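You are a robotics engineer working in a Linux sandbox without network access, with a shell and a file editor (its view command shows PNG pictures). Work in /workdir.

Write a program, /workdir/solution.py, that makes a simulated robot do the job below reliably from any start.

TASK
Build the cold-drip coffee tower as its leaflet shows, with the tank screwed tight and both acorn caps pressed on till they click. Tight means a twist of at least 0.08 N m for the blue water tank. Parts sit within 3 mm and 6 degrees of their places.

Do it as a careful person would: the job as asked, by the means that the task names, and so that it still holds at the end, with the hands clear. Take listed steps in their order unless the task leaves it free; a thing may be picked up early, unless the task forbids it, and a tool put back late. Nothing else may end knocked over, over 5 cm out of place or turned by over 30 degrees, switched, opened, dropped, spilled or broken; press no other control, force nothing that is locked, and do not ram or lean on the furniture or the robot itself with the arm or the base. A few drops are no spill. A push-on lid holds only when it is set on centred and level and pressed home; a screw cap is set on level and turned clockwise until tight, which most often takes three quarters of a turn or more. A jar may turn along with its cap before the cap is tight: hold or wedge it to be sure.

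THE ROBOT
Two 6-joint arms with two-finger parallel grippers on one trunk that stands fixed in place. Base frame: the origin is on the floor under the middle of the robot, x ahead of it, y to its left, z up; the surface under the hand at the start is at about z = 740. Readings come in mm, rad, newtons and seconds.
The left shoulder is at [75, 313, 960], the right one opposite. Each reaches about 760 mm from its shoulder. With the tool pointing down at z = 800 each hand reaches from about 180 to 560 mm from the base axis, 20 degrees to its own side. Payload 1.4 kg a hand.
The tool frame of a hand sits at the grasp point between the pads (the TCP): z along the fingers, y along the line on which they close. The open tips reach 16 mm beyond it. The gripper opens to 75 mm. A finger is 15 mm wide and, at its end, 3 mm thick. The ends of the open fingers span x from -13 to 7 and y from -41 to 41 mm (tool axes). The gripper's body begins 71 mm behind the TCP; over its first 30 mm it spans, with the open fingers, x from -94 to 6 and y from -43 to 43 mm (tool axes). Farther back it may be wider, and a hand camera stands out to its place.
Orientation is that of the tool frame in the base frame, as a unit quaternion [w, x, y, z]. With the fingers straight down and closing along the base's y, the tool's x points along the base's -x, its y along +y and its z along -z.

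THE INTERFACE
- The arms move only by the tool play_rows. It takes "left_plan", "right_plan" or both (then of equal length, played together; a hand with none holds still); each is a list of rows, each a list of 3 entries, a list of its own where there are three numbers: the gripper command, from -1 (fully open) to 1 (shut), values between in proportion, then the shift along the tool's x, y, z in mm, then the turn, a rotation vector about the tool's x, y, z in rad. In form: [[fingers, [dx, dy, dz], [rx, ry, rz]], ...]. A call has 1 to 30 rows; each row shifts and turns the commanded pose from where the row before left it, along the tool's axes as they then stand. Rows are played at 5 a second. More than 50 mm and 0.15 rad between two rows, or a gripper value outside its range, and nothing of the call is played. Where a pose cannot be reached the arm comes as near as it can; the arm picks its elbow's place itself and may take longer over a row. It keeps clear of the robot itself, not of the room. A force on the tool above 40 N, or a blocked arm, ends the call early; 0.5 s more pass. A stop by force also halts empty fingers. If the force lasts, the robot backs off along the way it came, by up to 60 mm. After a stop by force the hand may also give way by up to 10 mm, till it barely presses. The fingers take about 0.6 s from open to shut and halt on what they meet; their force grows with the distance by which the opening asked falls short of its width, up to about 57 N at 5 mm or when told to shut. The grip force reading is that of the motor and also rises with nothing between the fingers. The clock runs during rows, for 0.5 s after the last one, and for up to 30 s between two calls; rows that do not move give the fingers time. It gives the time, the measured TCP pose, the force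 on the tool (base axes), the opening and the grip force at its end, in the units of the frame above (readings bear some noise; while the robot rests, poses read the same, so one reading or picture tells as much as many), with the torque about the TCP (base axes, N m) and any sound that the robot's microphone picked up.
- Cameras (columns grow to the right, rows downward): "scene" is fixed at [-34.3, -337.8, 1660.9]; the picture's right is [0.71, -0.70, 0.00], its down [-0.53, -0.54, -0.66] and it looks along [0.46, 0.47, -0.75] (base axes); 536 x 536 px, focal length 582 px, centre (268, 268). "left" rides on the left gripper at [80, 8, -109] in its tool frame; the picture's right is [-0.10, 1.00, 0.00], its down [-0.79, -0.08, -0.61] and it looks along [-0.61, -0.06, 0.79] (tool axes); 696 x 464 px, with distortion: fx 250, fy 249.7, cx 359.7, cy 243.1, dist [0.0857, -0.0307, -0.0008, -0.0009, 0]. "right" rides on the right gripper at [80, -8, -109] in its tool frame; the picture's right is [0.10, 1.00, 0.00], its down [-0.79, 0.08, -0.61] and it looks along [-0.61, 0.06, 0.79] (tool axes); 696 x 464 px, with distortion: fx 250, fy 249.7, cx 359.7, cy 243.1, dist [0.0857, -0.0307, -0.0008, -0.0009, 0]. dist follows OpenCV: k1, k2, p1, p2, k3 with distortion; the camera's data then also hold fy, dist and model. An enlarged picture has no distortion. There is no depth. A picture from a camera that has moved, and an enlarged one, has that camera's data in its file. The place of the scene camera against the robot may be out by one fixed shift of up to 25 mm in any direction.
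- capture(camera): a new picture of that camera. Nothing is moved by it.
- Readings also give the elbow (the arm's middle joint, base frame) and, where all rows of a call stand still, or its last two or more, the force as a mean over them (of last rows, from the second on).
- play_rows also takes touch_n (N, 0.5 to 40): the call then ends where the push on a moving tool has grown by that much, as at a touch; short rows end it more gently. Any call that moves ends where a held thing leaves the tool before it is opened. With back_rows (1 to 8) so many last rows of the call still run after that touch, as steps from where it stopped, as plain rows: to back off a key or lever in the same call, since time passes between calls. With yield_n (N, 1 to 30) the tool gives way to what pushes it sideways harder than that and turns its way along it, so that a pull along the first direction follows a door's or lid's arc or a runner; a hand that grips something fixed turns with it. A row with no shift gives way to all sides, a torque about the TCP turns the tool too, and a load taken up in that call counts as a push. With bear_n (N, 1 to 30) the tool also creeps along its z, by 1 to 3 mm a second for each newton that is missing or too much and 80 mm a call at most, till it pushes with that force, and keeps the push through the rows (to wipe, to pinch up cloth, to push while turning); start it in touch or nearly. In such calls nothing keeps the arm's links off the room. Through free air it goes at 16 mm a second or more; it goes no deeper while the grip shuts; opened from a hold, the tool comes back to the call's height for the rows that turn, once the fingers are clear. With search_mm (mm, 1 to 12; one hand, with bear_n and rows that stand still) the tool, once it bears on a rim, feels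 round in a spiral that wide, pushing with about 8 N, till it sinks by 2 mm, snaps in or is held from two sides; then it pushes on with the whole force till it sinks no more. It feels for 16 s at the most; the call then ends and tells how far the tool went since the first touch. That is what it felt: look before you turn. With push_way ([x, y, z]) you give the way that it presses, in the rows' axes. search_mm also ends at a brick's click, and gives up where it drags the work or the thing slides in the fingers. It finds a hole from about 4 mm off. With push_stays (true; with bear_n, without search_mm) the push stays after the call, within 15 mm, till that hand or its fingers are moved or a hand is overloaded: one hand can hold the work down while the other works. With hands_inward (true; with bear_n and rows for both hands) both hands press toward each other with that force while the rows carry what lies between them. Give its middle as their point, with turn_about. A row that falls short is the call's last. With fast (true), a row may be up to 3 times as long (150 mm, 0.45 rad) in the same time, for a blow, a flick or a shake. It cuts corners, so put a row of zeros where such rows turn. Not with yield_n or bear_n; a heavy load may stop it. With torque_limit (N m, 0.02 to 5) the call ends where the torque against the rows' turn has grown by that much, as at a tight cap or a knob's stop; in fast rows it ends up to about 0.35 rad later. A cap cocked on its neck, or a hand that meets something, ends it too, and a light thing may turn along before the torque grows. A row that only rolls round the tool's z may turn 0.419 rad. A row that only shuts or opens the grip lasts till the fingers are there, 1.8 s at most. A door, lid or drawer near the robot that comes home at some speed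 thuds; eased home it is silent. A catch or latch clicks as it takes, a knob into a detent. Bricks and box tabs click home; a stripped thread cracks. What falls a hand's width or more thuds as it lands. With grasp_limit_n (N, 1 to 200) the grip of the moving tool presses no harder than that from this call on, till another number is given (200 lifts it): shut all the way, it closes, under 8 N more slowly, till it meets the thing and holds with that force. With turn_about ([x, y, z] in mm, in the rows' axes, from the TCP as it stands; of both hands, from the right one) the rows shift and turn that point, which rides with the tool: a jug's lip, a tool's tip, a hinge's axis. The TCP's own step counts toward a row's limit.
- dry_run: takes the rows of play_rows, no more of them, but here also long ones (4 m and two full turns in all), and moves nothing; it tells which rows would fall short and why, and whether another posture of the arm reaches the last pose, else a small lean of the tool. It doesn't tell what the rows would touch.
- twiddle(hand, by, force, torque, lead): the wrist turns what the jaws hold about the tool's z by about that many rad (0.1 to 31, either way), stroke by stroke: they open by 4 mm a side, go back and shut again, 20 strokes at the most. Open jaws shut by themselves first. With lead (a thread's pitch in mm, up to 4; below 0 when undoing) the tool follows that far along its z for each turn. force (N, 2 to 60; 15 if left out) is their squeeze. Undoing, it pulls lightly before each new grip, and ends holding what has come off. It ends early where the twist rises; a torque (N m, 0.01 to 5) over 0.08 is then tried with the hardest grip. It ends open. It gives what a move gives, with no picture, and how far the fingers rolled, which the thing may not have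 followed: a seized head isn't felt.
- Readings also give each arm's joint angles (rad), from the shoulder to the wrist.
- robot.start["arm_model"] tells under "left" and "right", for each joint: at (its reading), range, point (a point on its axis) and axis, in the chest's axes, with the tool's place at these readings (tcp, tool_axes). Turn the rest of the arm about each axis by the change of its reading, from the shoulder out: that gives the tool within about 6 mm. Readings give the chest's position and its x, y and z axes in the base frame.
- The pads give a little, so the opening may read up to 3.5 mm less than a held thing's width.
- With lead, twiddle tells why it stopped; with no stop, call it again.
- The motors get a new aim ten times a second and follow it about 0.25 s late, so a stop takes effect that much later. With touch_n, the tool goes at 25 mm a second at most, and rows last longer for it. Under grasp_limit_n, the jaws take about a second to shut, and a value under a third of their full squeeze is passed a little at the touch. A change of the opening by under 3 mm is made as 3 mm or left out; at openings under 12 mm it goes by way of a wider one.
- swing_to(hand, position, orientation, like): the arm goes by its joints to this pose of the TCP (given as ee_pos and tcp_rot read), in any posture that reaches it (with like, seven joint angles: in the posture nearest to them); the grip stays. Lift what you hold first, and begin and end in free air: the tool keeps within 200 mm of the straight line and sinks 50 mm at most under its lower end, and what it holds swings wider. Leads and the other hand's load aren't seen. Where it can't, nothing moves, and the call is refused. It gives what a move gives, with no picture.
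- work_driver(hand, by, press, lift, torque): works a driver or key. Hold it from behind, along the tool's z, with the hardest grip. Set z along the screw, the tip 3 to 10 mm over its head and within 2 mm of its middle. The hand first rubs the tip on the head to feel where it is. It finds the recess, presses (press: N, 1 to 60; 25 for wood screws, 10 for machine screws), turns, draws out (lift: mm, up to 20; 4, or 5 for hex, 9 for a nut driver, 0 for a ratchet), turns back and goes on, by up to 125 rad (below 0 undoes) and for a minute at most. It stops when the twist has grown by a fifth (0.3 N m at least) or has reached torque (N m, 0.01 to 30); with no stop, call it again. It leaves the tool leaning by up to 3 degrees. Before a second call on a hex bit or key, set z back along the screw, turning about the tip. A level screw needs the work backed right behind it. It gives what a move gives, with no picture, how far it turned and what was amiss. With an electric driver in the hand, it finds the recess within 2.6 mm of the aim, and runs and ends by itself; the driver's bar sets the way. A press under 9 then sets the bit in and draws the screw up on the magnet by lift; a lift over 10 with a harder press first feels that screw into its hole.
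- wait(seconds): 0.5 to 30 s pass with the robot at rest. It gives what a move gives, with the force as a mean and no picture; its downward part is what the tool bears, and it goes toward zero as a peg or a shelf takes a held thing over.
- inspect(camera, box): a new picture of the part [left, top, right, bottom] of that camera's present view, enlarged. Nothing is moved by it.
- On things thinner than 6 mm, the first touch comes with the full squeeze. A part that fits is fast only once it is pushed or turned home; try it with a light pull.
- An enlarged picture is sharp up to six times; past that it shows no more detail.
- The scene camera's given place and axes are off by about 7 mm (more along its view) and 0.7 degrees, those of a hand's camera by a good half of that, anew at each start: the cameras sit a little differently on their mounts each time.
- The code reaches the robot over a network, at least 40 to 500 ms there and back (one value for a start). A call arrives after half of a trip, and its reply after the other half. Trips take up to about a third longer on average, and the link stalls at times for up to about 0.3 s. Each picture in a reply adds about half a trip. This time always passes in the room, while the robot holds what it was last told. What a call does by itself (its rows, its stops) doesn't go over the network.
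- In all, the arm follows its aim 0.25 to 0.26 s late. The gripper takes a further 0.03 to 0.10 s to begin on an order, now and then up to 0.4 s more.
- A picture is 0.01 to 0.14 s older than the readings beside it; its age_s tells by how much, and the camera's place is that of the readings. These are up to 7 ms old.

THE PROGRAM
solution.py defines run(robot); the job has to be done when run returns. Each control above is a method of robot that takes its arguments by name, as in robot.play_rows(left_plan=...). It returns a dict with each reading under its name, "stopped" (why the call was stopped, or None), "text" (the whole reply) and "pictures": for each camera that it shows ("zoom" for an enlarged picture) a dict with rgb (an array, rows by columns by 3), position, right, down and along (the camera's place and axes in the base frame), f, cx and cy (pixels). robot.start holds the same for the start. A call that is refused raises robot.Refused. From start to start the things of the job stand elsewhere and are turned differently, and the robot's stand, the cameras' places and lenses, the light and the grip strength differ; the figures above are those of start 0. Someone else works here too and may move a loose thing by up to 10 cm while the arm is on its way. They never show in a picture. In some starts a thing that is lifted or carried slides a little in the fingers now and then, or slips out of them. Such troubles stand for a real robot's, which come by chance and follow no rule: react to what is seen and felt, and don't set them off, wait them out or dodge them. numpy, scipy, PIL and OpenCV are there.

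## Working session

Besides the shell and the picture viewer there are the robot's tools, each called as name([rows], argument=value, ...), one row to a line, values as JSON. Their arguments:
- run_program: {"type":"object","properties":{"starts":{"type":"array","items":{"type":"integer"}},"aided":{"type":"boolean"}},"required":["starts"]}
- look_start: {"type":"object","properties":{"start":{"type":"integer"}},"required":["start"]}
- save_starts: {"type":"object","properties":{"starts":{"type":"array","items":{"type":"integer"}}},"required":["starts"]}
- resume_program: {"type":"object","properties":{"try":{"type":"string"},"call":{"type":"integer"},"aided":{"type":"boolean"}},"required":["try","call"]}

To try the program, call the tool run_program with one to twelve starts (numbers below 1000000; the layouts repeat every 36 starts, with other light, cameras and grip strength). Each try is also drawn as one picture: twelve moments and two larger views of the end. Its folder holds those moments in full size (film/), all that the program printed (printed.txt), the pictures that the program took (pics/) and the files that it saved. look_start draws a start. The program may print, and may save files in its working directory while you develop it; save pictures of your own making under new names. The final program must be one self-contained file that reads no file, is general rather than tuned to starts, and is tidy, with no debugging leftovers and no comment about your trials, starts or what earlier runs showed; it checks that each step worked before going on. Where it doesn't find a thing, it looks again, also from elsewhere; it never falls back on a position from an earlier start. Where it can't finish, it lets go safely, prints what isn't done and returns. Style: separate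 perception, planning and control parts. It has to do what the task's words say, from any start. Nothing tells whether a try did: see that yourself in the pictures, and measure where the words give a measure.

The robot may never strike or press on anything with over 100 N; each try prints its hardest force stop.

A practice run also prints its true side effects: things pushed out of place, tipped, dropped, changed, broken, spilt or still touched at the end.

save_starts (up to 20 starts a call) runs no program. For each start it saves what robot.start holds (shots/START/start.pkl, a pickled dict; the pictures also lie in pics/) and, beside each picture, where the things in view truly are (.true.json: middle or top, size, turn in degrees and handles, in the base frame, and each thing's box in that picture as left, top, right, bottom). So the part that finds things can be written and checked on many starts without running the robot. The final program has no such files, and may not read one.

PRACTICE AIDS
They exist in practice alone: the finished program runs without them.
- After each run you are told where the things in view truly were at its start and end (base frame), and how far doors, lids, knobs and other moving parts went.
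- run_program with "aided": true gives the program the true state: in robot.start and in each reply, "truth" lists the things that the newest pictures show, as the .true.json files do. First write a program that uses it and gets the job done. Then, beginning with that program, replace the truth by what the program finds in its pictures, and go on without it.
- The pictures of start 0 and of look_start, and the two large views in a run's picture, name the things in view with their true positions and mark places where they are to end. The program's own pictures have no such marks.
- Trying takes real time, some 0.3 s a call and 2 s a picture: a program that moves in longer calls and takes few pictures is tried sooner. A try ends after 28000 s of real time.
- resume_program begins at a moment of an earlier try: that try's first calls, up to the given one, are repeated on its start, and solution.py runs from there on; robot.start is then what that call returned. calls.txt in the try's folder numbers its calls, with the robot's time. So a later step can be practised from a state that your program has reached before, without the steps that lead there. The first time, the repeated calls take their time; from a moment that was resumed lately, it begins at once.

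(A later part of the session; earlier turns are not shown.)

```bash
cd /workdir && cat src/43_finder.py src/44_scene.py src/50_planning.py
```

```text
class Finder:
    """Proposes places for upright shapes from maps of the edges that many views agree on at each height."""
    CELL, LEVEL = 1.25, 3.0

    def __init__(self, views, low, high):
        self.views, self.low = views, np.array(low, float)
        self.size = tuple(int(span / self.CELL) for span in np.subtract(high, low))
        self.masks = [view.free_of_gripper() for view in views]
        self.maps = {}

    def edge_map(self, level):
        if level not in self.maps:
            total, weight = 0.0, 0.3
            for view, mask in zip(self.views, self.masks):
                camera = inverse(view.camera)
                lens = np.array([[view.focal, 0, view.centre[0]], [0, view.focal, view.centre[1]], [0, 0, 1]])
                warp = lens @ np.c_[camera[:3, :2] * self.CELL, apply(camera, [*self.low, level * self.LEVEL])]
                image, seen = (cv2.warpPerspective(source, warp, self.size, flags=cv2.INTER_LINEAR | cv2.WARP_INVERSE_MAP)
                               for source in (view.image, mask))
                eye = view.camera[:3, 3] - [*self.low, level * self.LEVEL]
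                x, y = (((np.arange(self.size[k]) * self.CELL - eye[k]) / eye[2]).astype(np.float32) for k in (0, 1))
                share = cv2.erode(seen, np.ones((7, 7), np.uint8)) / (1 + (x ** 2 + y[:, None] ** 2) ** 2)
                total = total + edge_field(image, 2 * Outline.FAINTEST) * share[..., None]
                weight = weight + share
            self.maps[level] = (total / weight[..., None]).astype(np.float16)
        return self.maps[level].astype(np.float32)

    def merits(self, rows):
        """For each cell, how well the edge rows (point and tangent about the origin) lie on the maps there."""
        half = int(np.abs(rows[:, :2]).max() / self.CELL) + 2
        levels, total = np.rint(rows[:, 2] / self.LEVEL), 0.0
        for level in np.unique(levels):
            some = rows[levels == level]
            stamp = np.zeros((2 * half + 1, 2 * half + 1, 2), np.float32)
            cells = np.rint(some[:, :2] / self.CELL).astype(int) + half
            np.add.at(stamp, (cells[:, 1], cells[:, 0]), -doubled(some[:, 3:5]))
            total = total + cv2.matchTemplate(cv2.copyMakeBorder(self.edge_map(level), *[half] * 4, 0), stamp, cv2.TM_CCORR)
        return total / len(rows)

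    def propose(self, shape, foot, count):
        """The likeliest poses of a shape whose foot is at a given height."""
        rows = shape.top_edges(self.CELL)
        best, yaws = np.full(self.size[::-1], -1.0), np.zeros(self.size[::-1])
        for yaw in np.arange(0, np.pi, 3.5 / shape.radius) if isinstance(shape, Plate) else [0.0]:
            frame = pose(foot * UP, yaw * UP)
            merits = self.merits(np.c_[apply(frame, rows[:, :3]), rows[:, 3:] @ frame[:3, :3].T])
            yaws[merits > best] = yaw
            best = np.maximum(best, merits)
        frames = []
        for _ in range(count):
            cell = cv2.minMaxLoc(best)[3]
            frames.append(pose([*(self.low + np.multiply(cell, self.CELL)), foot], yaws[cell[::-1]] * UP))
            cv2.circle(best, cell, 5, -1, -1)
        return frames


class Setback(Exception):
    """A step didn't come out as planned."""


class Scene:
    """What is known of the table: the things of the kit, the tower so far and the fixed surroundings."""
    # For each thing that can be found by itself: its foot's height over the table, and the support that proves it.
    FINDABLE = {"base": (0, 0.5), "round-hole shelf": (12, 0.6), "square-hole shelf": (12, 0.6), "rack": (0, 0.5),
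                "block": (0, 0.45), "cork pad": (12, 0.32), "carafe": (0, 0.35), "funnel": (0, 0.45), "collar": (0, 0.45),
                "cup": (0, 0.3), "filter": (0, 0.33), "dish": (0, 0.36), "valve": (9, 0.36), "tank": (30, 0.3),
                "lid": (0, 0.37), "acorn cap": (0, 0.42)}
    WALL_Y = 700.0

    def __init__(self, hands):
        self.hands, self.things, self.tower = hands, [], {}
        self.fixtures = [(cuboid((200, 1200), (-900, 900), (600, TABLE_Z), 500), np.eye(4)),
                         (cuboid((-500, 1200), (self.WALL_Y, 900), (0, 2000), 500), np.eye(4))]

    def named(self, name):
        return [thing for thing in self.things if thing.name == name]

    def loose(self, name):
        return [thing for thing in self.named(name) if thing not in self.tower.values()]

    def held_by(self, hand):
        return [thing for thing in self.things if thing.parent is hand]

    def screens(self):
        """All that a camera can't see through."""
        solids = [(thing.shape, thing.pose) for thing in self.things if not thing.shape.clear]
        return solids + [solid for hand in self.hands.values() for solid in hand.solids()]

    def stand(self, thing, frame, doubt=2.0):
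        """Notes that a thing stands upright at a pose, with a doubt (mm, degrees) as to where on the table."""
        thing.settle(upright(frame), (doubt, doubt, 0.5, 0, 0, doubt * isinstance(thing.shape, Plate)))
        if thing not in self.things:
            self.things.append(thing)

    def seat(self, name, end):
        """Where a part belongs, and the part of the tower that takes it."""
        part = PARTS[name]
        hosts = [(host, at) for (kind, at), host in self.tower.items() if kind == part.host and at * end >= 0]
        mouths = [apply(host.pose, (0 if at else end * POST_X, 0, part.seat + part.entry)) for host, at in hosts]
        along = mouths[0] - mouths[1] if len(hosts) == 2 else hosts[0][0].pose[:3, 0]
        return pose(np.mean(mouths, axis=0) - part.entry * UP, np.arctan2(along[1], along[0]) * UP), hosts[0][0]

    @staticmethod
    def examine(views, name, frame, doubt):
        """Fits an upright thing near a pose to the views; gives its support and its body."""
        body = Body(name, SHAPES[name])
        body.settle(frame, (doubt, doubt, 0.5, 0, 0, 2 * isinstance(body.shape, Plate)))
        fit = Fit([body])
        for view in views:
            fit.add(view, [body], view.hand.solids() + ([] if body.shape.clear else [(body.shape, frame)]))
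        fit.refine((4, 3, 2))
        support = fit.support(body)
        body.deviation[2] = 0
        return support, body

    def sightings(self, finder, name):
        """The things of a kind that the finder's views show, the surest first."""
        foot, proof = self.FINDABLE[name]
        frames = finder.propose(SHAPES[name], TABLE_Z + foot, 8 if name == "acorn cap" else 3)
        found = sorted((self.examine(finder.views, name, frame, 3) for frame in frames), key=lambda option: -option[0])
        return [body for support, body in found if support > proof]

    def take_stock(self, views):
        """Looks for all that is still missing of the kit, and gives the names of what isn't found."""
        finder, missing = Finder(views, (250, -340), (850, 730)), []
        for name in self.FINDABLE:
            wanted = 1 + (name == "acorn cap") - len(self.named(name))
            for body in self.sightings(finder, name) if wanted else []:
                if wanted and all(norm(body.position - thing.position) > 10 for thing in self.named(name)):
                    self.stand(body, body.pose)
                    wanted -= 1
            missing += [name] * wanted
        return missing

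    def add_posts(self, views):
        """Puts the posts into the rack, two of a kind to each end, the way round that the views bear out."""
        rack, options = self.named("rack")[0], []
        for way in (1, -1):
            posts = [self.examine(views, name, rack.pose @ pose((way * along, 0, foot)), 1.5) for name, along, foot in RACKED]
            options.append((sum(support for support, _ in posts), posts))
        for _, post in max(options, key=lambda option: option[0])[1]:
            self.stand(post, post.pose)

    def add_holders(self):
        """Adds what the cork and the shelves lie on, and turns the valve's hidden square as its block is turned."""
        cork, lower, upper, valve, block = (self.named(name)[0] for name in (
            "cork pad", "round-hole shelf", "square-hole shelf", "valve", "block"))
        tray = pose([*(lower.position + upper.position)[:2] / 2, TABLE_Z], lower.pose[:3, :3])
        self.fixtures += [(piece, tray) for piece in TRAY] + [(CORK_STAND, pose([*cork.position[:2], TABLE_Z]))]
        self.stand(valve, pose(valve.position, block.pose[:3, :3]))

    def begin_tower(self):
        """Makes the base the tower's first part, with its end 1 to the left."""
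        base = self.tower["base", 0] = self.named("base")[0]
        self.stand(base, pose(base.position, yaw_of(base.pose) % np.pi * UP))

    def add_leaflet(self, spots):
        """Adds the leaflet as a slab: the leaning plane that holds the most spots of texture behind the kit."""
        spots = spots[np.all((spots > (600, -60, TABLE_Z + 30)) & (spots < (1050, self.WALL_Y - 40, 1050)), axis=1)]
        triples = spots[np.random.default_rng(0).integers(len(spots), size=(500, 3))]
        normals = unit(np.cross(triples[:, 1] - triples[:, 0], triples[:, 2] - triples[:, 0]))
        on_plane = np.abs(np.einsum("nmi,ni->nm", spots - triples[:, :1], normals)) < 5
        spots = spots[on_plane[np.argmax(on_plane.sum(axis=1) * (np.abs(normals[:, 0]) > 0.6))]]
        normal = np.linalg.svd(spots - spots.mean(axis=0), full_matrices=False)[2][2]
        normal *= np.sign(normal[0])
        level = unit(np.cross(UP, normal))
        frame = pose(spots.mean(axis=0), np.c_[normal, level, np.cross(normal, level)])
        low, high = np.percentile(apply(inverse(frame), spots), (0.5, 99.5), axis=0)
        self.fixtures.append((cuboid((0, 60), (low[1] - 40, high[1] + 40), (-300, high[2] + 60), 500), frame))


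class Eyes:
    """Takes pictures with the hand cameras and brings the scene into line with them."""

    def __init__(self, robot, scene):
        self.robot, self.scene = robot, scene

    def view(self, hand, box):
        return View(self.robot.inspect(camera=hand.name, box=box)["pictures"]["zoom"], hand)

    def close_up(self, hand, points):
        """An enlarged view that takes in the points."""
        lens = self.robot.start["pictures"][hand.name]
        size = np.array(lens["rgb"].shape[1::-1])
        local = apply(inverse(hand.pose @ hand.mount), points)
        pixels = local[:, :2] / np.maximum(local[:, 2:], 20) * lens["f"] + (lens["cx"], lens["cy"])
        margin = 22 * lens["f"] / np.median(norm(local))
        half = size / 2 * np.clip(np.max((np.ptp(pixels, axis=0) + 2 * margin) / size), 1 / 5.5, 1)
        centre = np.clip((pixels.min(axis=0) + pixels.max(axis=0)) / 2, half, size - half)
        return self.view(hand, np.rint([*(centre - half), *(centre + half)]).astype(int).tolist())

    def look(self, hands, points, groups):
        """Fits groups of bodies, each sought as one, to close-ups of the points from the hands."""
        views = [self.close_up(hand, points) for hand in hands]
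        fit = Fit(list(dict.fromkeys([*hands, *(link for group in groups for body in group for link in body.lineage())])))
        for group, view in itertools.product(groups, views):
            fit.add(view, group, self.scene.screens(), search=True)
        fit.outlines = []
        for view in views:
            fit.add(view, sum(groups, []), self.scene.screens())
        fit.refine((3, 2, 2))
        return fit


# ======================================================================================
# Planning: grips, postures and paths that keep clear of the scene
# ======================================================================================

STANDOFF, LIFT, HOVER = 55.0, 50.0, 16.0
JAW_GAP = 7.0


def backed_off(tool, distance=STANDOFF):
    return tool @ pose((0, 0, -distance))


def open_width(thing):
    return min(PARTS[thing.name].width + 2 * JAW_GAP, FULL_OPENING)


def tip_height(name, grip):
    """How high over a part's foot the fingertips end with a grip on it."""
    return min(apply(grip, FINGERS[side][0].skin + (0, side * PARTS[name].width / 2, 0))[:, 2].min() for side in FINGERS)


def drop_height(name, grip):
    """How far above its seat a part has to be let go because the fingers can't follow it."""
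    return max(PARTS[name].rim + 1 - tip_height(name, grip), 0.0)


class Station(NamedTuple):
    """A place at which a thing is taken or let go, and how far it goes straight up from there."""
    frame: np.ndarray
    rise: float
    in_tower: bool = False


class Planner:
    """Plans for one hand in the scene as it stands; bodies to ignore are no obstacles."""
    LEAST_ROOM = 0.05
    WIDE_BERTH, ARM_MARGIN = 25.0, 35.0
    RAISED = np.array([-0.1, 1.35, 0.9])

    def __init__(self, scene, hand, ignore=()):
        self.scene, self.hand = scene, hand
        self.load = [apply(inverse(hand.pose) @ thing.pose, thing.shape.skin)
                     for thing in scene.held_by(hand) if thing not in ignore]
        self.obstacles = scene.fixtures + [(thing.shape, thing.pose) for thing in scene.things
                                           if thing.parent is not hand and thing not in ignore]
        other = scene.hands[OTHER[hand.name]]
        if other not in ignore:
            self.avoid(other)

    def avoid(self, hand, margin=ARM_MARGIN):
        self.obstacles += [(Padded(shape, margin), frame) for shape, frame in hand.solids()]

    def skin(self, joints, opening=None):
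        """Points all over the arm and its load."""
        hand = self.hand.at(joints, opening)
        return np.vstack([apply(frame, shape.skin) for shape, frame in hand.solids()]
                         + [apply(hand.pose, points) for points in self.load])

    def gaps(self, points, extra=()):
        """How far each point is from the nearest obstacle, up to a wide berth."""
        gaps = np.full(len(points), self.WIDE_BERTH)
        low, high = points.min(axis=0), points.max(axis=0)
        for shape, frame in [*self.obstacles, *extra]:
            centre = apply(frame, (shape.low + shape.high) / 2)
            half = np.abs(frame[:3, :3]) @ (shape.high - shape.low) / 2 + self.WIDE_BERTH
            if np.all(centre + half > low) and np.all(centre - half < high):
                near = np.nonzero(np.all(np.abs(points - centre) < half, axis=1))[0]
                gaps[near] = np.minimum(gaps[near], shape.distance(apply(inverse(frame), points[near])))
        return gaps

    def strain(self, tools):
        """What it costs the arm to take all these poses; infinite if it can't."""
        joints, rooms = zip(*map(self.hand.joints_for, tools))
        if min(rooms) < self.LEAST_ROOM:
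            return np.inf
        return 60 * max(0.22 - min(rooms), 0) ** 2 + 0.6 * (joints[0][4] - np.pi / 2) ** 2 + 0.25 * joints[0][5] ** 2

    def crowding(self, tool, opening, extra):
        """What it costs that the open hand comes near other things on its way to a pose; infinite if it touches."""
        cost = 0.0
        for distance in (0, STANDOFF / 2, STANDOFF):
            points = self.skin(self.hand.joints_for(backed_off(tool, distance))[0], opening)
            wanted = np.clip(0.13 * (norm(points - apply(tool, PINCH)) - opening / 2), 1.5, 20)
            share = np.min(self.gaps(points, extra) / wanted)
            if share < 0.3:
                return np.inf
            cost = max(cost, 8 * max(1 - share, 0) ** 2)
        return cost

    def best_turn(self, thing, grip, station):
        """The cost and the tool's pose for the turn of a thing at a station that suits a grip best."""
        top = station.frame[:3, 3] + station.rise * UP
        frame = shifted(station.frame, station.in_tower * (drop_height(thing.name, grip) + 1) * UP)
        extra = [] if thing.parent is self.hand else [(thing.shape, frame)]
        turns = np.arange(0, 6.28, PARTS[thing.name].period or 12 * DEG)
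        tools = np.array([frame @ pose(turn=angle * UP) @ grip for angle in turns])
        tools = tools[solve_joints(self.hand.name, tools)[1] > -0.15]
        strains = [self.strain([tool, shifted(tool, top - frame[:3, 3]), backed_off(tool)]) for tool in tools]
        best = (np.inf, None)
        for index in np.argsort(strains):
            if strains[index] < best[0]:
                cost = strains[index] + self.crowding(tools[index], open_width(thing), extra)
                best = min(best, (cost, tools[index]), key=lambda option: option[0])
        return best

    def best_grip(self, thing, destination=None):
        """The tool's pose for taking a thing so that it can be brought to a station; None if there is none."""
        best = (np.inf, None)
        for cost, grip in sorted(grips_for(thing.name), key=lambda option: option[0]):
            if cost < best[0]:
                taking, tool = self.best_turn(thing, grip, Station(thing.pose, LIFT))
                cost += taking
                if destination and cost < best[0]:
                    cost += self.best_turn(thing, grip, destination)[0]
                best = min(best, (cost, tool), key=lambda option: option[0])
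        return best[1]

    def free_spots(self, thing):
        """Stations on the table with room around them for a thing, the roomiest and nearest to the left arm first."""
        spots = np.array(list(itertools.product(range(360, 600, 20), range(-140, 640, 20), [TABLE_Z + 8.0])))
        room = np.min([shape.distance(apply(inverse(frame), spots)) for shape, frame in self.obstacles[1:]], axis=0)
        room -= thing.shape.radius
        merits = np.minimum(room, 40) - 0.1 * norm(spots - SHOULDER["left"]) - 0.1 * norm(spots - thing.position)
        return [Station(pose(spots[index] - 8 * UP), LIFT) for index in np.argsort(-merits) if room[index] > 12]

    def hook(self, shelf, pull):
        """The pose in which the shut fingertips reach into a shelf's middle hole to draw it along; None if there is none."""
        best = (np.inf, None)
        for tilt, swing in itertools.product(np.arange(20, 56, 5) * DEG, np.arange(-30, 31, 10) * DEG):
            tool = tool_pose(shelf.position + 3 * UP, tilt, bearing(self.hand.name, shelf.position) + swing) @ pose((-5, 0, -16))
            cost = self.strain([tool, shifted(tool, 30 * UP), shifted(tool, pull)]) + tilt ** 2
            if cost < best[0]:
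                cost += sum(self.crowding(shifted(tool, share * pull), 0, []) for share in (0, 0.5, 1))
                best = min(best, (cost, tool), key=lambda option: option[0])
        return best[1]

    def swing(self, thing, way):
        """How far the hand can circle a thing that it holds, counter-clockwise (way 1) or clockwise (-1)."""
        angle = 0.0
        while abs(angle) < 100 * DEG:
            tool = turned(self.hand.pose, (angle + way * 5 * DEG) * UP, thing.position)
            if self.strain([tool]) > 1.5 or self.crowding(tool, open_width(thing), []) > 1:
                break
            angle += way * 5 * DEG
        return angle

    def path(self, goal):
        """The shortest of some ways by raised postures to the goal's joints that keeps its distance."""
        ends = (self.hand.joints, goal)
        tips = [forward(self.hand.name, joints)[:3, 3] for joints in ends]
        slack = [self.gaps(self.skin(joints)).min() for joints in ends]

        @functools.cache
        def margin(first, last):
            least = np.inf
            for joints in np.linspace(first, last, int(travel(np.subtract(last, first)) / 25) + 2):
                tip = forward(self.hand.name, joints)[:3, 3]
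                wanted = min(self.WIDE_BERTH, *(0.7 * gap - 1 + 0.15 * norm(tip - end) for gap, end in zip(slack, tips)))
                least = min(least, self.gaps(self.skin(joints)).min() - wanted)
                if least < -10:
                    break
            return least

        def detours(joints):
            raised = np.r_[joints[0], self.RAISED, joints[4:]]
            return ([joints + share * (raised - joints) for share in (0, 0.25, 0.55, 1)]
                    + [joints - [0, angle, 0, 0, 0, 0] for angle in (0.1, 0.22, 0.4)])

        routes = [[ends[0], first, last, goal] for first, last in itertools.product(*map(detours, ends))]
        best = (-10.0, None)
        for route in sorted(routes, key=lambda route: sum(map(travel, np.diff(route, axis=0)))):
            least = min(margin(tuple(first), tuple(last)) for first, last in zip(route, route[1:]))
            best = max(best, (least, route[1:]), key=lambda option: option[0])
            if least >= 0:
                break
        return best[1]

    def watch_post(self, points, screens, other_eye):
        """The joints from which this hand's camera best sees the points, across the sight of another eye."""
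        centre, options = points.mean(axis=0), []
        for swing, dip, distance in itertools.product(np.arange(-60, 61, 15) * DEG, np.array([15, 28, 40]) * DEG, (270, 340, 430)):
            heading = bearing(self.hand.name, centre) + swing
            eye = centre - distance * tool_pose(centre, np.pi / 2 - dip, heading)[:3, 2]
            tool = tool_pose(eye, 57 * DEG - dip, heading) @ pose(-self.hand.mount[:3, 3])
            alike = unit(eye - centre) @ unit(other_eye - centre)
            cost = self.strain([tool]) + 3 * alike ** 2 + distance / 300 - dip
            if np.isfinite(cost):
                options.append((cost + 4 * hidden(points, eye, screens).mean(), self.hand.joints_for(tool)[0]))
        options.sort(key=lambda option: option[0])
        return next((joints for _, joints in options if self.gaps(self.skin(joints)).min() >= self.WIDE_BERTH), None)


def grips_for(name):
    """Ways to hold a part: what each costs, and the tool's pose in the part's frame.

    The jaws close level, but a board may also be pinched by two opposite edges, with the hand leaning across it.
    """
    part, board = PARTS[name], isinstance(SHAPES[name], Plate)
    tilts = np.arange(-45, 46, 15) if board else np.arange(10, 81, 5)
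    leans = np.array([0, -7, 7, -13, 13] if board else [0]) * DEG
    headings = np.arange(0, part.period, 15 * DEG) if part.period and not board else [0.0]
    for tilt, lean, heading, (rank, tips) in itertools.product(tilts * DEG, leans, headings, enumerate(part.tips)):
        grip = pose(turn=(lean, 0, 0)) @ tool_pose((0, 0, 0), tilt, heading) @ pose(-PINCH)
        lowest = min(apply(grip, FINGERS[side][0].skin + (0, side * part.width / 2, 0))[:, 2].min() for side in FINGERS)
        if not board or bool(lean) == bool(rank):
            yield 1.5 * tilt ** 2 + 3 * abs(lean) + 0.3 * rank, shifted(grip, (tips - lowest) * UP)
```

```bash
cd /workdir && cat src/60_control.py src/70_job.py
```

```text
# ======================================================================================
# Control: the joints are springs with friction, so the command has to lead the wanted pose
# ======================================================================================

class Arm:
    """Moves one hand by rows, and keeps track of the joint angles that it is commanded to."""
    STIFFNESS = np.array([80.0, 80.0, 80.0, 10.0, 10.0, 10.0]) * 1000
    FRICTION_LAG = np.array([4.0, 12.0, 7.0, 7.0, 4.0, 4.0]) / 1000
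    BRISK, GENTLE, CREEP = 36.0, 12.0, 4.0  # mm a row
    MM_PER_RAD = 300.0
    MOST_ROWS = 30

    def __init__(self, robot, hand, hands):
        self.robot, self.hand, self.hands = robot, hand, hands
        self.command, self.jaws, self.in_step = hand.joints, -1.0, True
        self.heard = ""

    def call(self, control, **arguments):
        reply = getattr(self.robot, control)(**arguments)
        for hand in self.hands:
            hand.read(reply)
        self.heard += reply["text"].lower()
        return reply

    def steps(self, route):
        """The tool's steps, in its own axes, between sets of joint angles."""
        tools = [forward(self.hand.name, joints) for joints in route]
        return [inverse(first) @ last for first, last in zip(tools, tools[1:])]

    def play(self, commands, **options):
        """Plays a row for each set of joint angles; a call that ends early leaves the command where the arm is."""
        name = self.hand.name
        for start in range(0, len(commands), self.MOST_ROWS):
            some = commands[start:start + self.MOST_ROWS]
            rows = [[self.jaws, step[:3, 3].tolist(), rotvec(step).tolist()] for step in self.steps([self.command, *some])]
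            reply = self.call("play_rows", **{f"{name}_plan": rows}, **options)
            self.command = some[-1]
            if reply["stopped"] or "out of reach" in reply["text"]:
                self.command, self.in_step = self.hand.joints, False
                raise Setback(f"the {name} arm stopped: {reply['stopped'] or 'out of reach'}")

    def follow(self, route, pace):
        """Goes through sets of joint angles, easing in and out."""
        route = np.vstack([np.linspace(first, last, 8) for first, last in zip([self.command, *route], route)])
        lengths = [max(norm(step[:3, 3]), self.MM_PER_RAD * norm(rotvec(step))) for step in self.steps(route)]
        marks = np.r_[0, np.cumsum(np.add(lengths, 1e-6))]
        count = int(marks[-1] / pace) + 3
        strides = np.minimum(np.minimum(np.arange(count), np.arange(count)[::-1]) + 1, 3)
        reached = np.cumsum(strides) / strides.sum() * marks[-1]
        self.play(np.array([np.interp(reached, marks, angles) for angles in route.T]).T)

    def regain_step(self):
        """Makes the command known again after a call has ended early; the hand has to be in free air."""
        if not self.in_step:
            tool = forward(self.hand.name, self.hand.joints)
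            self.command, self.in_step = self.hand.joints, True
            self.call("swing_to", hand=self.hand.name, position=tool[:3, 3].tolist(),
                      orientation=np.roll(Rotation.from_matrix(tool[:3, :3]).as_quat(), 1).tolist(),
                      like=np.insert(self.hand.joints, 2, 0).tolist())

    def trace(self, tools, pace, push=0.0):
        """Goes through poses, leading each joint by its friction, with a downward push (N)."""
        route = np.array([self.hand.joints_for(tool)[0] for tool in tools])
        lead = self.FRICTION_LAG * np.tanh(np.gradient(route, axis=0) * len(route) / 0.005)
        self.follow(route + lead + self.strain_for(-push * UP, PINCH), pace)

    def slide(self, tool, pace=GENTLE):
        """Goes in a straight line to a pose."""
        self.trace([blend(self.hand.pose, tool, share) for share in np.linspace(0, 1, 6)], pace)

    def circle(self, tool, centre, first, last, pace, push=0.0):
        """Goes through the turns of a pose about the upright through a centre."""
        self.trace([turned(tool, angle * UP, centre) for angle in np.linspace(first, last, 20)], pace, push)

    def jacobian(self, point):
        """How a point that rides with the tool moves with the joints."""
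        twists = self.hand.joint_twists()
        return twists[:3] + np.cross(twists[3:].T, apply(self.hand.pose, point)).T

    def steer(self, tool, point, across, high, tries=14):
        """Brings a point on the tool to where a pose has it, within tolerances across and in height."""
        self.slide(tool)
        for _ in range(tries):
            miss = apply(tool, point) - apply(self.hand.pose, point)
            if norm(miss[:2]) < across and abs(miss[2]) < high:
                return True
            jacobian = self.jacobian(point)
            giving = jacobian.T / self.STIFFNESS[:, None]
            self.play([self.command + 0.8 * giving @ np.linalg.solve(jacobian @ giving, miss)])
        return False

    def strain_for(self, force, point):
        """How far the command has to lie beyond the joints for the tool to push with a force at a point."""
        return force @ self.jacobian(point) / self.STIFFNESS

    def open(self, width):
        self.jaws = 1 - 2 * width / FULL_OPENING
        self.play([self.command])

    def shut(self, squeeze):
        self.jaws = 1.0
        self.play([self.command] * 2, grasp_limit_n=squeeze)


# ======================================================================================
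# The job
# ======================================================================================

# Tool poses (x, y, z, then tilt, heading and roll in degrees) from which the cameras cover the table.
SURVEY = {
    "left": [(300, 330, 980, 10, 60, 10), (380, 270, 940, 0, 20, 0), (330, 190, 1030, 25, 15, -25),
             (370, 70, 950, 5, -35, 0), (480, 140, 960, 15, 25, 20), (430, 200, 1060, 35, -50, -30),
             (480, 330, 950, 15, -40, -20), (470, 460, 960, 20, 50, -10), (330, 380, 1040, 15, -15, 15),
             (360, 500, 950, 5, 5, 0)],
    "right": [(340, -260, 950, 5, 15, 0), (480, -230, 960, 20, 10, -15), (400, -200, 1060, 35, 65, 30),
              (500, -150, 960, 25, 60, 20), (360, -10, 1000, 15, 50, 15), (450, 20, 970, 25, 10, 0),
              (470, -60, 960, 20, -10, -20), (380, -110, 940, 0, -15, 0), (300, -120, 970, 10, -25, -15),
              (330, -260, 1040, 20, 5, 15)],
}
WHOLE_VIEW, NEAR_VIEW = [0, 0, 696, 464], [165, 0, 555, 260]


class Builder:
    def __init__(self, robot):
        self.hands = {name: Hand(name, robot.start) for name in HANDS}
        self.arms = {name: Arm(robot, hand, list(self.hands.values())) for name, hand in self.hands.items()}
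        self.scene = Scene(self.hands)
        self.eyes = Eyes(robot, self.scene)

    def other(self, arm):
        return self.arms[OTHER[arm.hand.name]]

    def rest_joints(self, arm):
        return arm.hand.joints_for(tool_pose((290, 420 * SIDE[arm.hand.name], 1020), 15 * DEG, 0))[0]

    def travel(self, arm, joints):
        """Takes an arm to a posture through free air."""
        arm.regain_step()
        route = Planner(self.scene, arm.hand).path(joints)
        if route is None:
            raise Setback(f"no free way for the {arm.hand.name} arm")
        arm.follow(route, Arm.BRISK)
        arm.hand.deviation = np.zeros(6)

    def go(self, arm, joints):
        """Takes an arm to a posture once the other one is out of its way."""
        self.rest(self.other(arm))
        self.travel(arm, joints)

    def rest(self, arm):
        if travel(arm.hand.joints - self.rest_joints(arm)) > 40:
            self.travel(arm, self.rest_joints(arm))

    def survey(self):
        """Calibrates both arms and finds the kit."""
        wide, near = [], []
        for name, arm in self.arms.items():
            for *position, tilt, heading, roll in SURVEY[name]:
                arm.follow([solve_joints(name, tool_pose(position, tilt * DEG, heading * DEG, roll * DEG))[0]], Arm.BRISK)
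                posture = copy.copy(arm.hand)
                wide.append(self.eyes.view(posture, WHOLE_VIEW))
                near.append(self.eyes.view(posture, NEAR_VIEW))
            locate_camera(arm.hand, wide[-len(SURVEY[name]):])
        share, spots = Calibration(list(self.hands.values()), wide).solve()
        missing = self.scene.take_stock(near)
        if missing:
            raise Setback(f"not found: {', '.join(missing)}")
        self.scene.add_posts(near)
        self.scene.add_holders()
        self.scene.add_leaflet(spots)
        self.scene.begin_tower()

    def hold(self, arm, thing, doubt):
        """Notes that a thing rides with a hand, and by how much (mm) it may have slid between the jaws."""
        spread = (doubt, 0.4, doubt, 0.4 * doubt, 2 * doubt, 0.6 * doubt)
        thing.settle(thing.pose, spread, arm.hand, arm.hand.pose @ pose(PINCH))

    def check_standing(self, arm, thing, doubt=2.0):
        self.scene.stand(thing, thing.pose, doubt)
        fit = self.eyes.look([arm.hand], apply(thing.pose, thing.shape.skin), [[thing]])
        if fit.support(thing) < 0.3:
            raise Setback(f"the {thing.name} isn't where it was")

    def pick(self, arm, thing, tool):
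        part = PARTS[thing.name]
        grip = inverse(thing.pose) @ tool
        arm.jaws = 1 - 2 * open_width(thing) / FULL_OPENING
        self.go(arm, arm.hand.joints_for(backed_off(tool))[0])
        self.check_standing(arm, thing)
        arm.steer(thing.pose @ grip, PINCH, 1.2, 1.0)
        arm.shut(part.squeeze)
        if not -4.5 < arm.hand.opening - part.width < 2.5:
            raise Setback(f"the jaws didn't shut on the {thing.name}")
        local = inverse(arm.hand.pose) @ thing.pose
        thing.settle(arm.hand.pose @ shifted(local, (0, -apply(local, apply(grip, PINCH))[1], 0)), np.zeros(6))
        self.hold(arm, thing, 2.0)
        arm.slide(shifted(arm.hand.pose, LIFT * UP))
        self.check_held(arm, thing)

    def check_held(self, arm, thing):
        self.hold(arm, thing, 2.0)
        fit = self.eyes.look([arm.hand], apply(thing.pose, thing.shape.skin), [[thing]])
        if fit.support(thing) < 0.25:
            raise Setback(f"the {thing.name} isn't seen in the hand")

    def look_at_tower(self, arm, thing, seat):
        base = self.scene.tower["base", 0]
        self.scene.stand(base, shifted(base.pose, (TABLE_Z - base.position[2]) * UP))
        points = np.vstack([apply(thing.pose, thing.shape.skin), apply(seat, thing.shape.skin)])
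        return self.eyes.look([arm.hand, self.other(arm).hand], points, [list(self.scene.tower.values()), [thing]])

    def watch(self, arm, thing, seat, host):
        """Brings the other hand's camera to where it sees a thing and its seat from the side."""
        helper, part = self.other(arm), PARTS[thing.name]
        mouth = apply(seat, circle(min(thing.shape.radius, 25), part.entry + 3, 8)[:, :3])
        screens = arm.hand.solids() + [(body.shape, body.pose) for body in self.scene.things if body not in (thing, host)]
        planner = Planner(self.scene, helper.hand)
        seated = shifted(arm.hand.pose, seat[:3, 3] - thing.position)
        for tool in (seated, backed_off(seated)):
            planner.avoid(arm.hand.at(arm.hand.joints_for(tool)[0]))
        joints = planner.watch_post(mouth, screens, (arm.hand.pose @ arm.hand.mount)[:3, 3])
        if joints is None:
            raise Setback("no place to watch from")
        helper.jaws = -1.0
        self.travel(helper, joints)

    def tool_for(self, arm, thing, step, height):
        """The tool's pose that has a held thing upright at a height over its seat."""
        seat, period = self.scene.seat(*step)[0], PARTS[thing.name].period
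        yaw = yaw_of(upright(thing.pose))
        if period:
            yaw += wrapped(yaw_of(seat) - yaw, period)
        return pose(seat[:3, 3] + height * UP, yaw * UP) @ inverse(thing.pose) @ arm.hand.pose

    def station(self, step):
        return Station(self.scene.seat(*step)[0], PARTS[step[0]].entry + HOVER, True)

    def carry(self, arm, thing, station):
        """Brings a held thing over a station."""
        grip = inverse(thing.pose) @ arm.hand.pose
        tool = Planner(self.scene, arm.hand, [thing, self.other(arm).hand]).best_turn(thing, grip, station)[1]
        if tool is None:
            raise Setback(f"the {thing.name} can't be put down as it is held")
        rise = station.frame[2, 3] + station.rise - (tool @ inverse(grip))[2, 3]
        self.go(arm, arm.hand.joints_for(shifted(tool, rise * UP))[0])

    def set_down(self, arm, thing, station):
        """Stands a held thing on the table."""
        self.carry(arm, thing, station)
        self.check_held(arm, thing)
        frame = pose(station.frame[:3, 3], upright(thing.pose)[:3, :3])
        tool = frame @ inverse(thing.pose) @ arm.hand.pose
        arm.steer(shifted(tool, 5 * UP), PINCH, 3, 2)
        arm.slide(shifted(tool, -4 * UP), Arm.CREEP)
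        arm.open(open_width(thing))
        self.scene.stand(thing, frame)
        arm.slide(backed_off(arm.hand.pose))

    def bring_over(self, arm, thing, step):
        seat, host = self.scene.seat(*step)
        self.carry(arm, thing, self.station(step))
        self.watch(arm, thing, seat, host)
        self.hold(arm, thing, 2.0)
        self.look_at_tower(arm, thing, seat)
        return seat, host

    def insert(self, arm, thing, step, seat):
        part = PARTS[thing.name]
        for attempt in range(3):
            foot = apply(inverse(arm.hand.pose), thing.position)
            drop = drop_height(thing.name, inverse(thing.pose) @ arm.hand.pose)
            arm.steer(self.tool_for(arm, thing, step, part.entry + 5), foot, 1.5, 2.0)
            self.hold(arm, thing, 1.0)
            self.look_at_tower(arm, thing, seat)
            arm.steer(self.tool_for(arm, thing, step, part.entry + 2.5), foot, 0.7, 1.8)
            arm.slide(self.tool_for(arm, thing, step, drop - 6), Arm.CREEP)
            self.hold(arm, thing, 1.0)
            self.look_at_tower(arm, thing, seat)
            if thing.position[2] - self.scene.seat(*step)[0][2, 3] < drop + 1.5 + 4 * (thing.name in ("acorn cap", "tank")):
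                return
        raise Setback(f"the {thing.name} doesn't go in")

    def click_on(self, arm, thing):
        start, point = arm.hand.joints, apply(inverse(arm.hand.pose), thing.position)
        arm.heard, spot = "", thing.position
        for push in range(3, 34, 3):
            arm.follow([start + arm.strain_for(-push * UP, point)], Arm.GENTLE)
            print("   press", push, thing.position - spot)
            if "click" in arm.heard:
                return

    def screw_tight(self, arm, tank):
        planner = Planner(self.scene, arm.hand, [tank])
        first, last = planner.swing(tank, 1), planner.swing(tank, -1)
        tool, centre, angle = arm.hand.pose, tank.position, 0.0
        print("   swing", first / DEG, last / DEG)
        base = self.scene.tower["base", 0]
        yaw = yaw_of(base.pose)
        for stroke in range(9):
            for goal in np.linspace(angle, last, int((angle - last) / (15 * DEG)) + 2)[1:]:
                arm.circle(tool, centre, angle, goal, Arm.GENTLE * 1.5, 3.0)
                angle = goal
                reply = arm.call("wait", seconds=0.5)
                print("   turn %.0f" % (angle / DEG), rotvec(arm.hand.pose @ inverse(turned(tool, angle * UP, centre))) / DEG, tank.position - centre,
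                      reply.get("left_moment"), reply.get("left_wrist_force"))
            self.hold(arm, tank, 1.0)
            self.look_at_tower(arm, tank, tank.pose)
            print("   base turned", (yaw_of(base.pose) - yaw) / DEG)
            if abs(yaw_of(base.pose) - yaw) > 4 * DEG:
                return
            tool = shifted(tool, tank.position - centre)
            centre = tank.position
            arm.follow([arm.hand.joints], Arm.GENTLE)
            arm.open(open_width(tank))
            arm.circle(tool, centre, last, first, Arm.BRISK)
            arm.steer(turned(tool, first * UP, centre), PINCH, 1.2, 2.0)
            arm.shut(8)
            angle = first

    def let_go(self, arm, thing, step, host):
        arm.follow([arm.hand.joints], Arm.GENTLE)
        seat = pose(self.scene.seat(*step)[0][:3, 3], upright(thing.pose)[:3, :3])
        arm.open(open_width(thing))
        thing.settle(seat, (1.5, 1.5, 2, 2, 2, 2 * isinstance(thing.shape, Plate)), host)
        arm.slide(backed_off(arm.hand.pose))
        self.look_at_tower(arm, thing, seat)
        play = PARTS[thing.name].play
        seat = pose(self.scene.seat(*step)[0][:3, 3], upright(thing.pose)[:3, :3])
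        thing.settle(seat, (play, play, 0.4, 0.5, 0.5, 0.5 * isinstance(thing.shape, Plate)), host)
        self.scene.tower[step] = thing

    def draw_nearer(self, arm, shelf):
        """Draws a shelf along its tray toward the robot."""
        pull = 80 * shelf.pose[:3, 1] * np.sign(shelf.pose[:3, 1] @ (SHOULDER[arm.hand.name] - shelf.position))
        tool = Planner(self.scene, arm.hand, [shelf]).hook(shelf, pull)
        if tool is None:
            raise Setback(f"the {shelf.name} is out of reach")
        grip = inverse(shelf.pose) @ tool
        arm.jaws = -1.0
        self.go(arm, arm.hand.joints_for(shifted(tool, 35 * UP))[0])
        self.check_standing(arm, shelf)
        arm.shut(10)
        arm.steer(shifted(shelf.pose @ grip, 14 * UP), PINCH, 1.5, 3)
        arm.steer(shelf.pose @ grip, PINCH, 3, 1.5, tries=4)
        arm.slide(shifted(shelf.pose @ grip, pull))
        self.scene.stand(shelf, shifted(shelf.pose, pull))
        arm.slide(shifted(arm.hand.pose, 45 * UP))
        arm.open(FULL_OPENING)
        self.check_standing(arm, shelf, 6)

    def relay(self, thing, step):
        """Brings a thing to where the left hand can take it."""
        name, end = step
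        if name.endswith("shelf"):
            return self.draw_nearer(self.arms["left"], thing)
        if name.endswith("post"):
            if end < 0:
                raise Setback(f"the {name} is out of reach")
            self.build((name, -end))
            post = self.scene.tower.pop((name, -end))
            return self.scene.stand(post, post.pose)
        for arm in reversed(self.arms.values()):
            planner = Planner(self.scene, arm.hand, [thing, self.other(arm).hand])
            for station in planner.free_spots(thing)[:40] if planner.best_grip(thing) is not None else []:
                tool = planner.best_grip(thing, station)
                if tool is not None:
                    self.pick(arm, thing, tool)
                    return self.set_down(arm, thing, station)
        raise Setback(f"the {name} is out of reach")

    def fetch(self, step):
        """Takes the part for a step into a hand that can put it in."""
        for _ in range(3):
            things = sorted(self.scene.loose(step[0]), key=lambda thing: norm(thing.position - SHOULDER["left"]))
            for arm, thing in itertools.product(self.arms.values(), things):
                tool = Planner(self.scene, arm.hand, [thing, self.other(arm).hand]).best_grip(thing, self.station(step))
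                if tool is not None:
                    self.pick(arm, thing, tool)
                    return arm, thing
            self.relay(things[0], step)
        raise Setback(f"the {step[0]} is out of reach")

    def build(self, step):
        arm, thing = self.fetch(step)
        seat, host = self.bring_over(arm, thing, step)
        self.insert(arm, thing, step, seat)
        if thing.name == "acorn cap":
            self.click_on(arm, thing)
        if thing.name == "tank":
            self.screw_tight(arm, thing)
        self.let_go(arm, thing, step, host)
```

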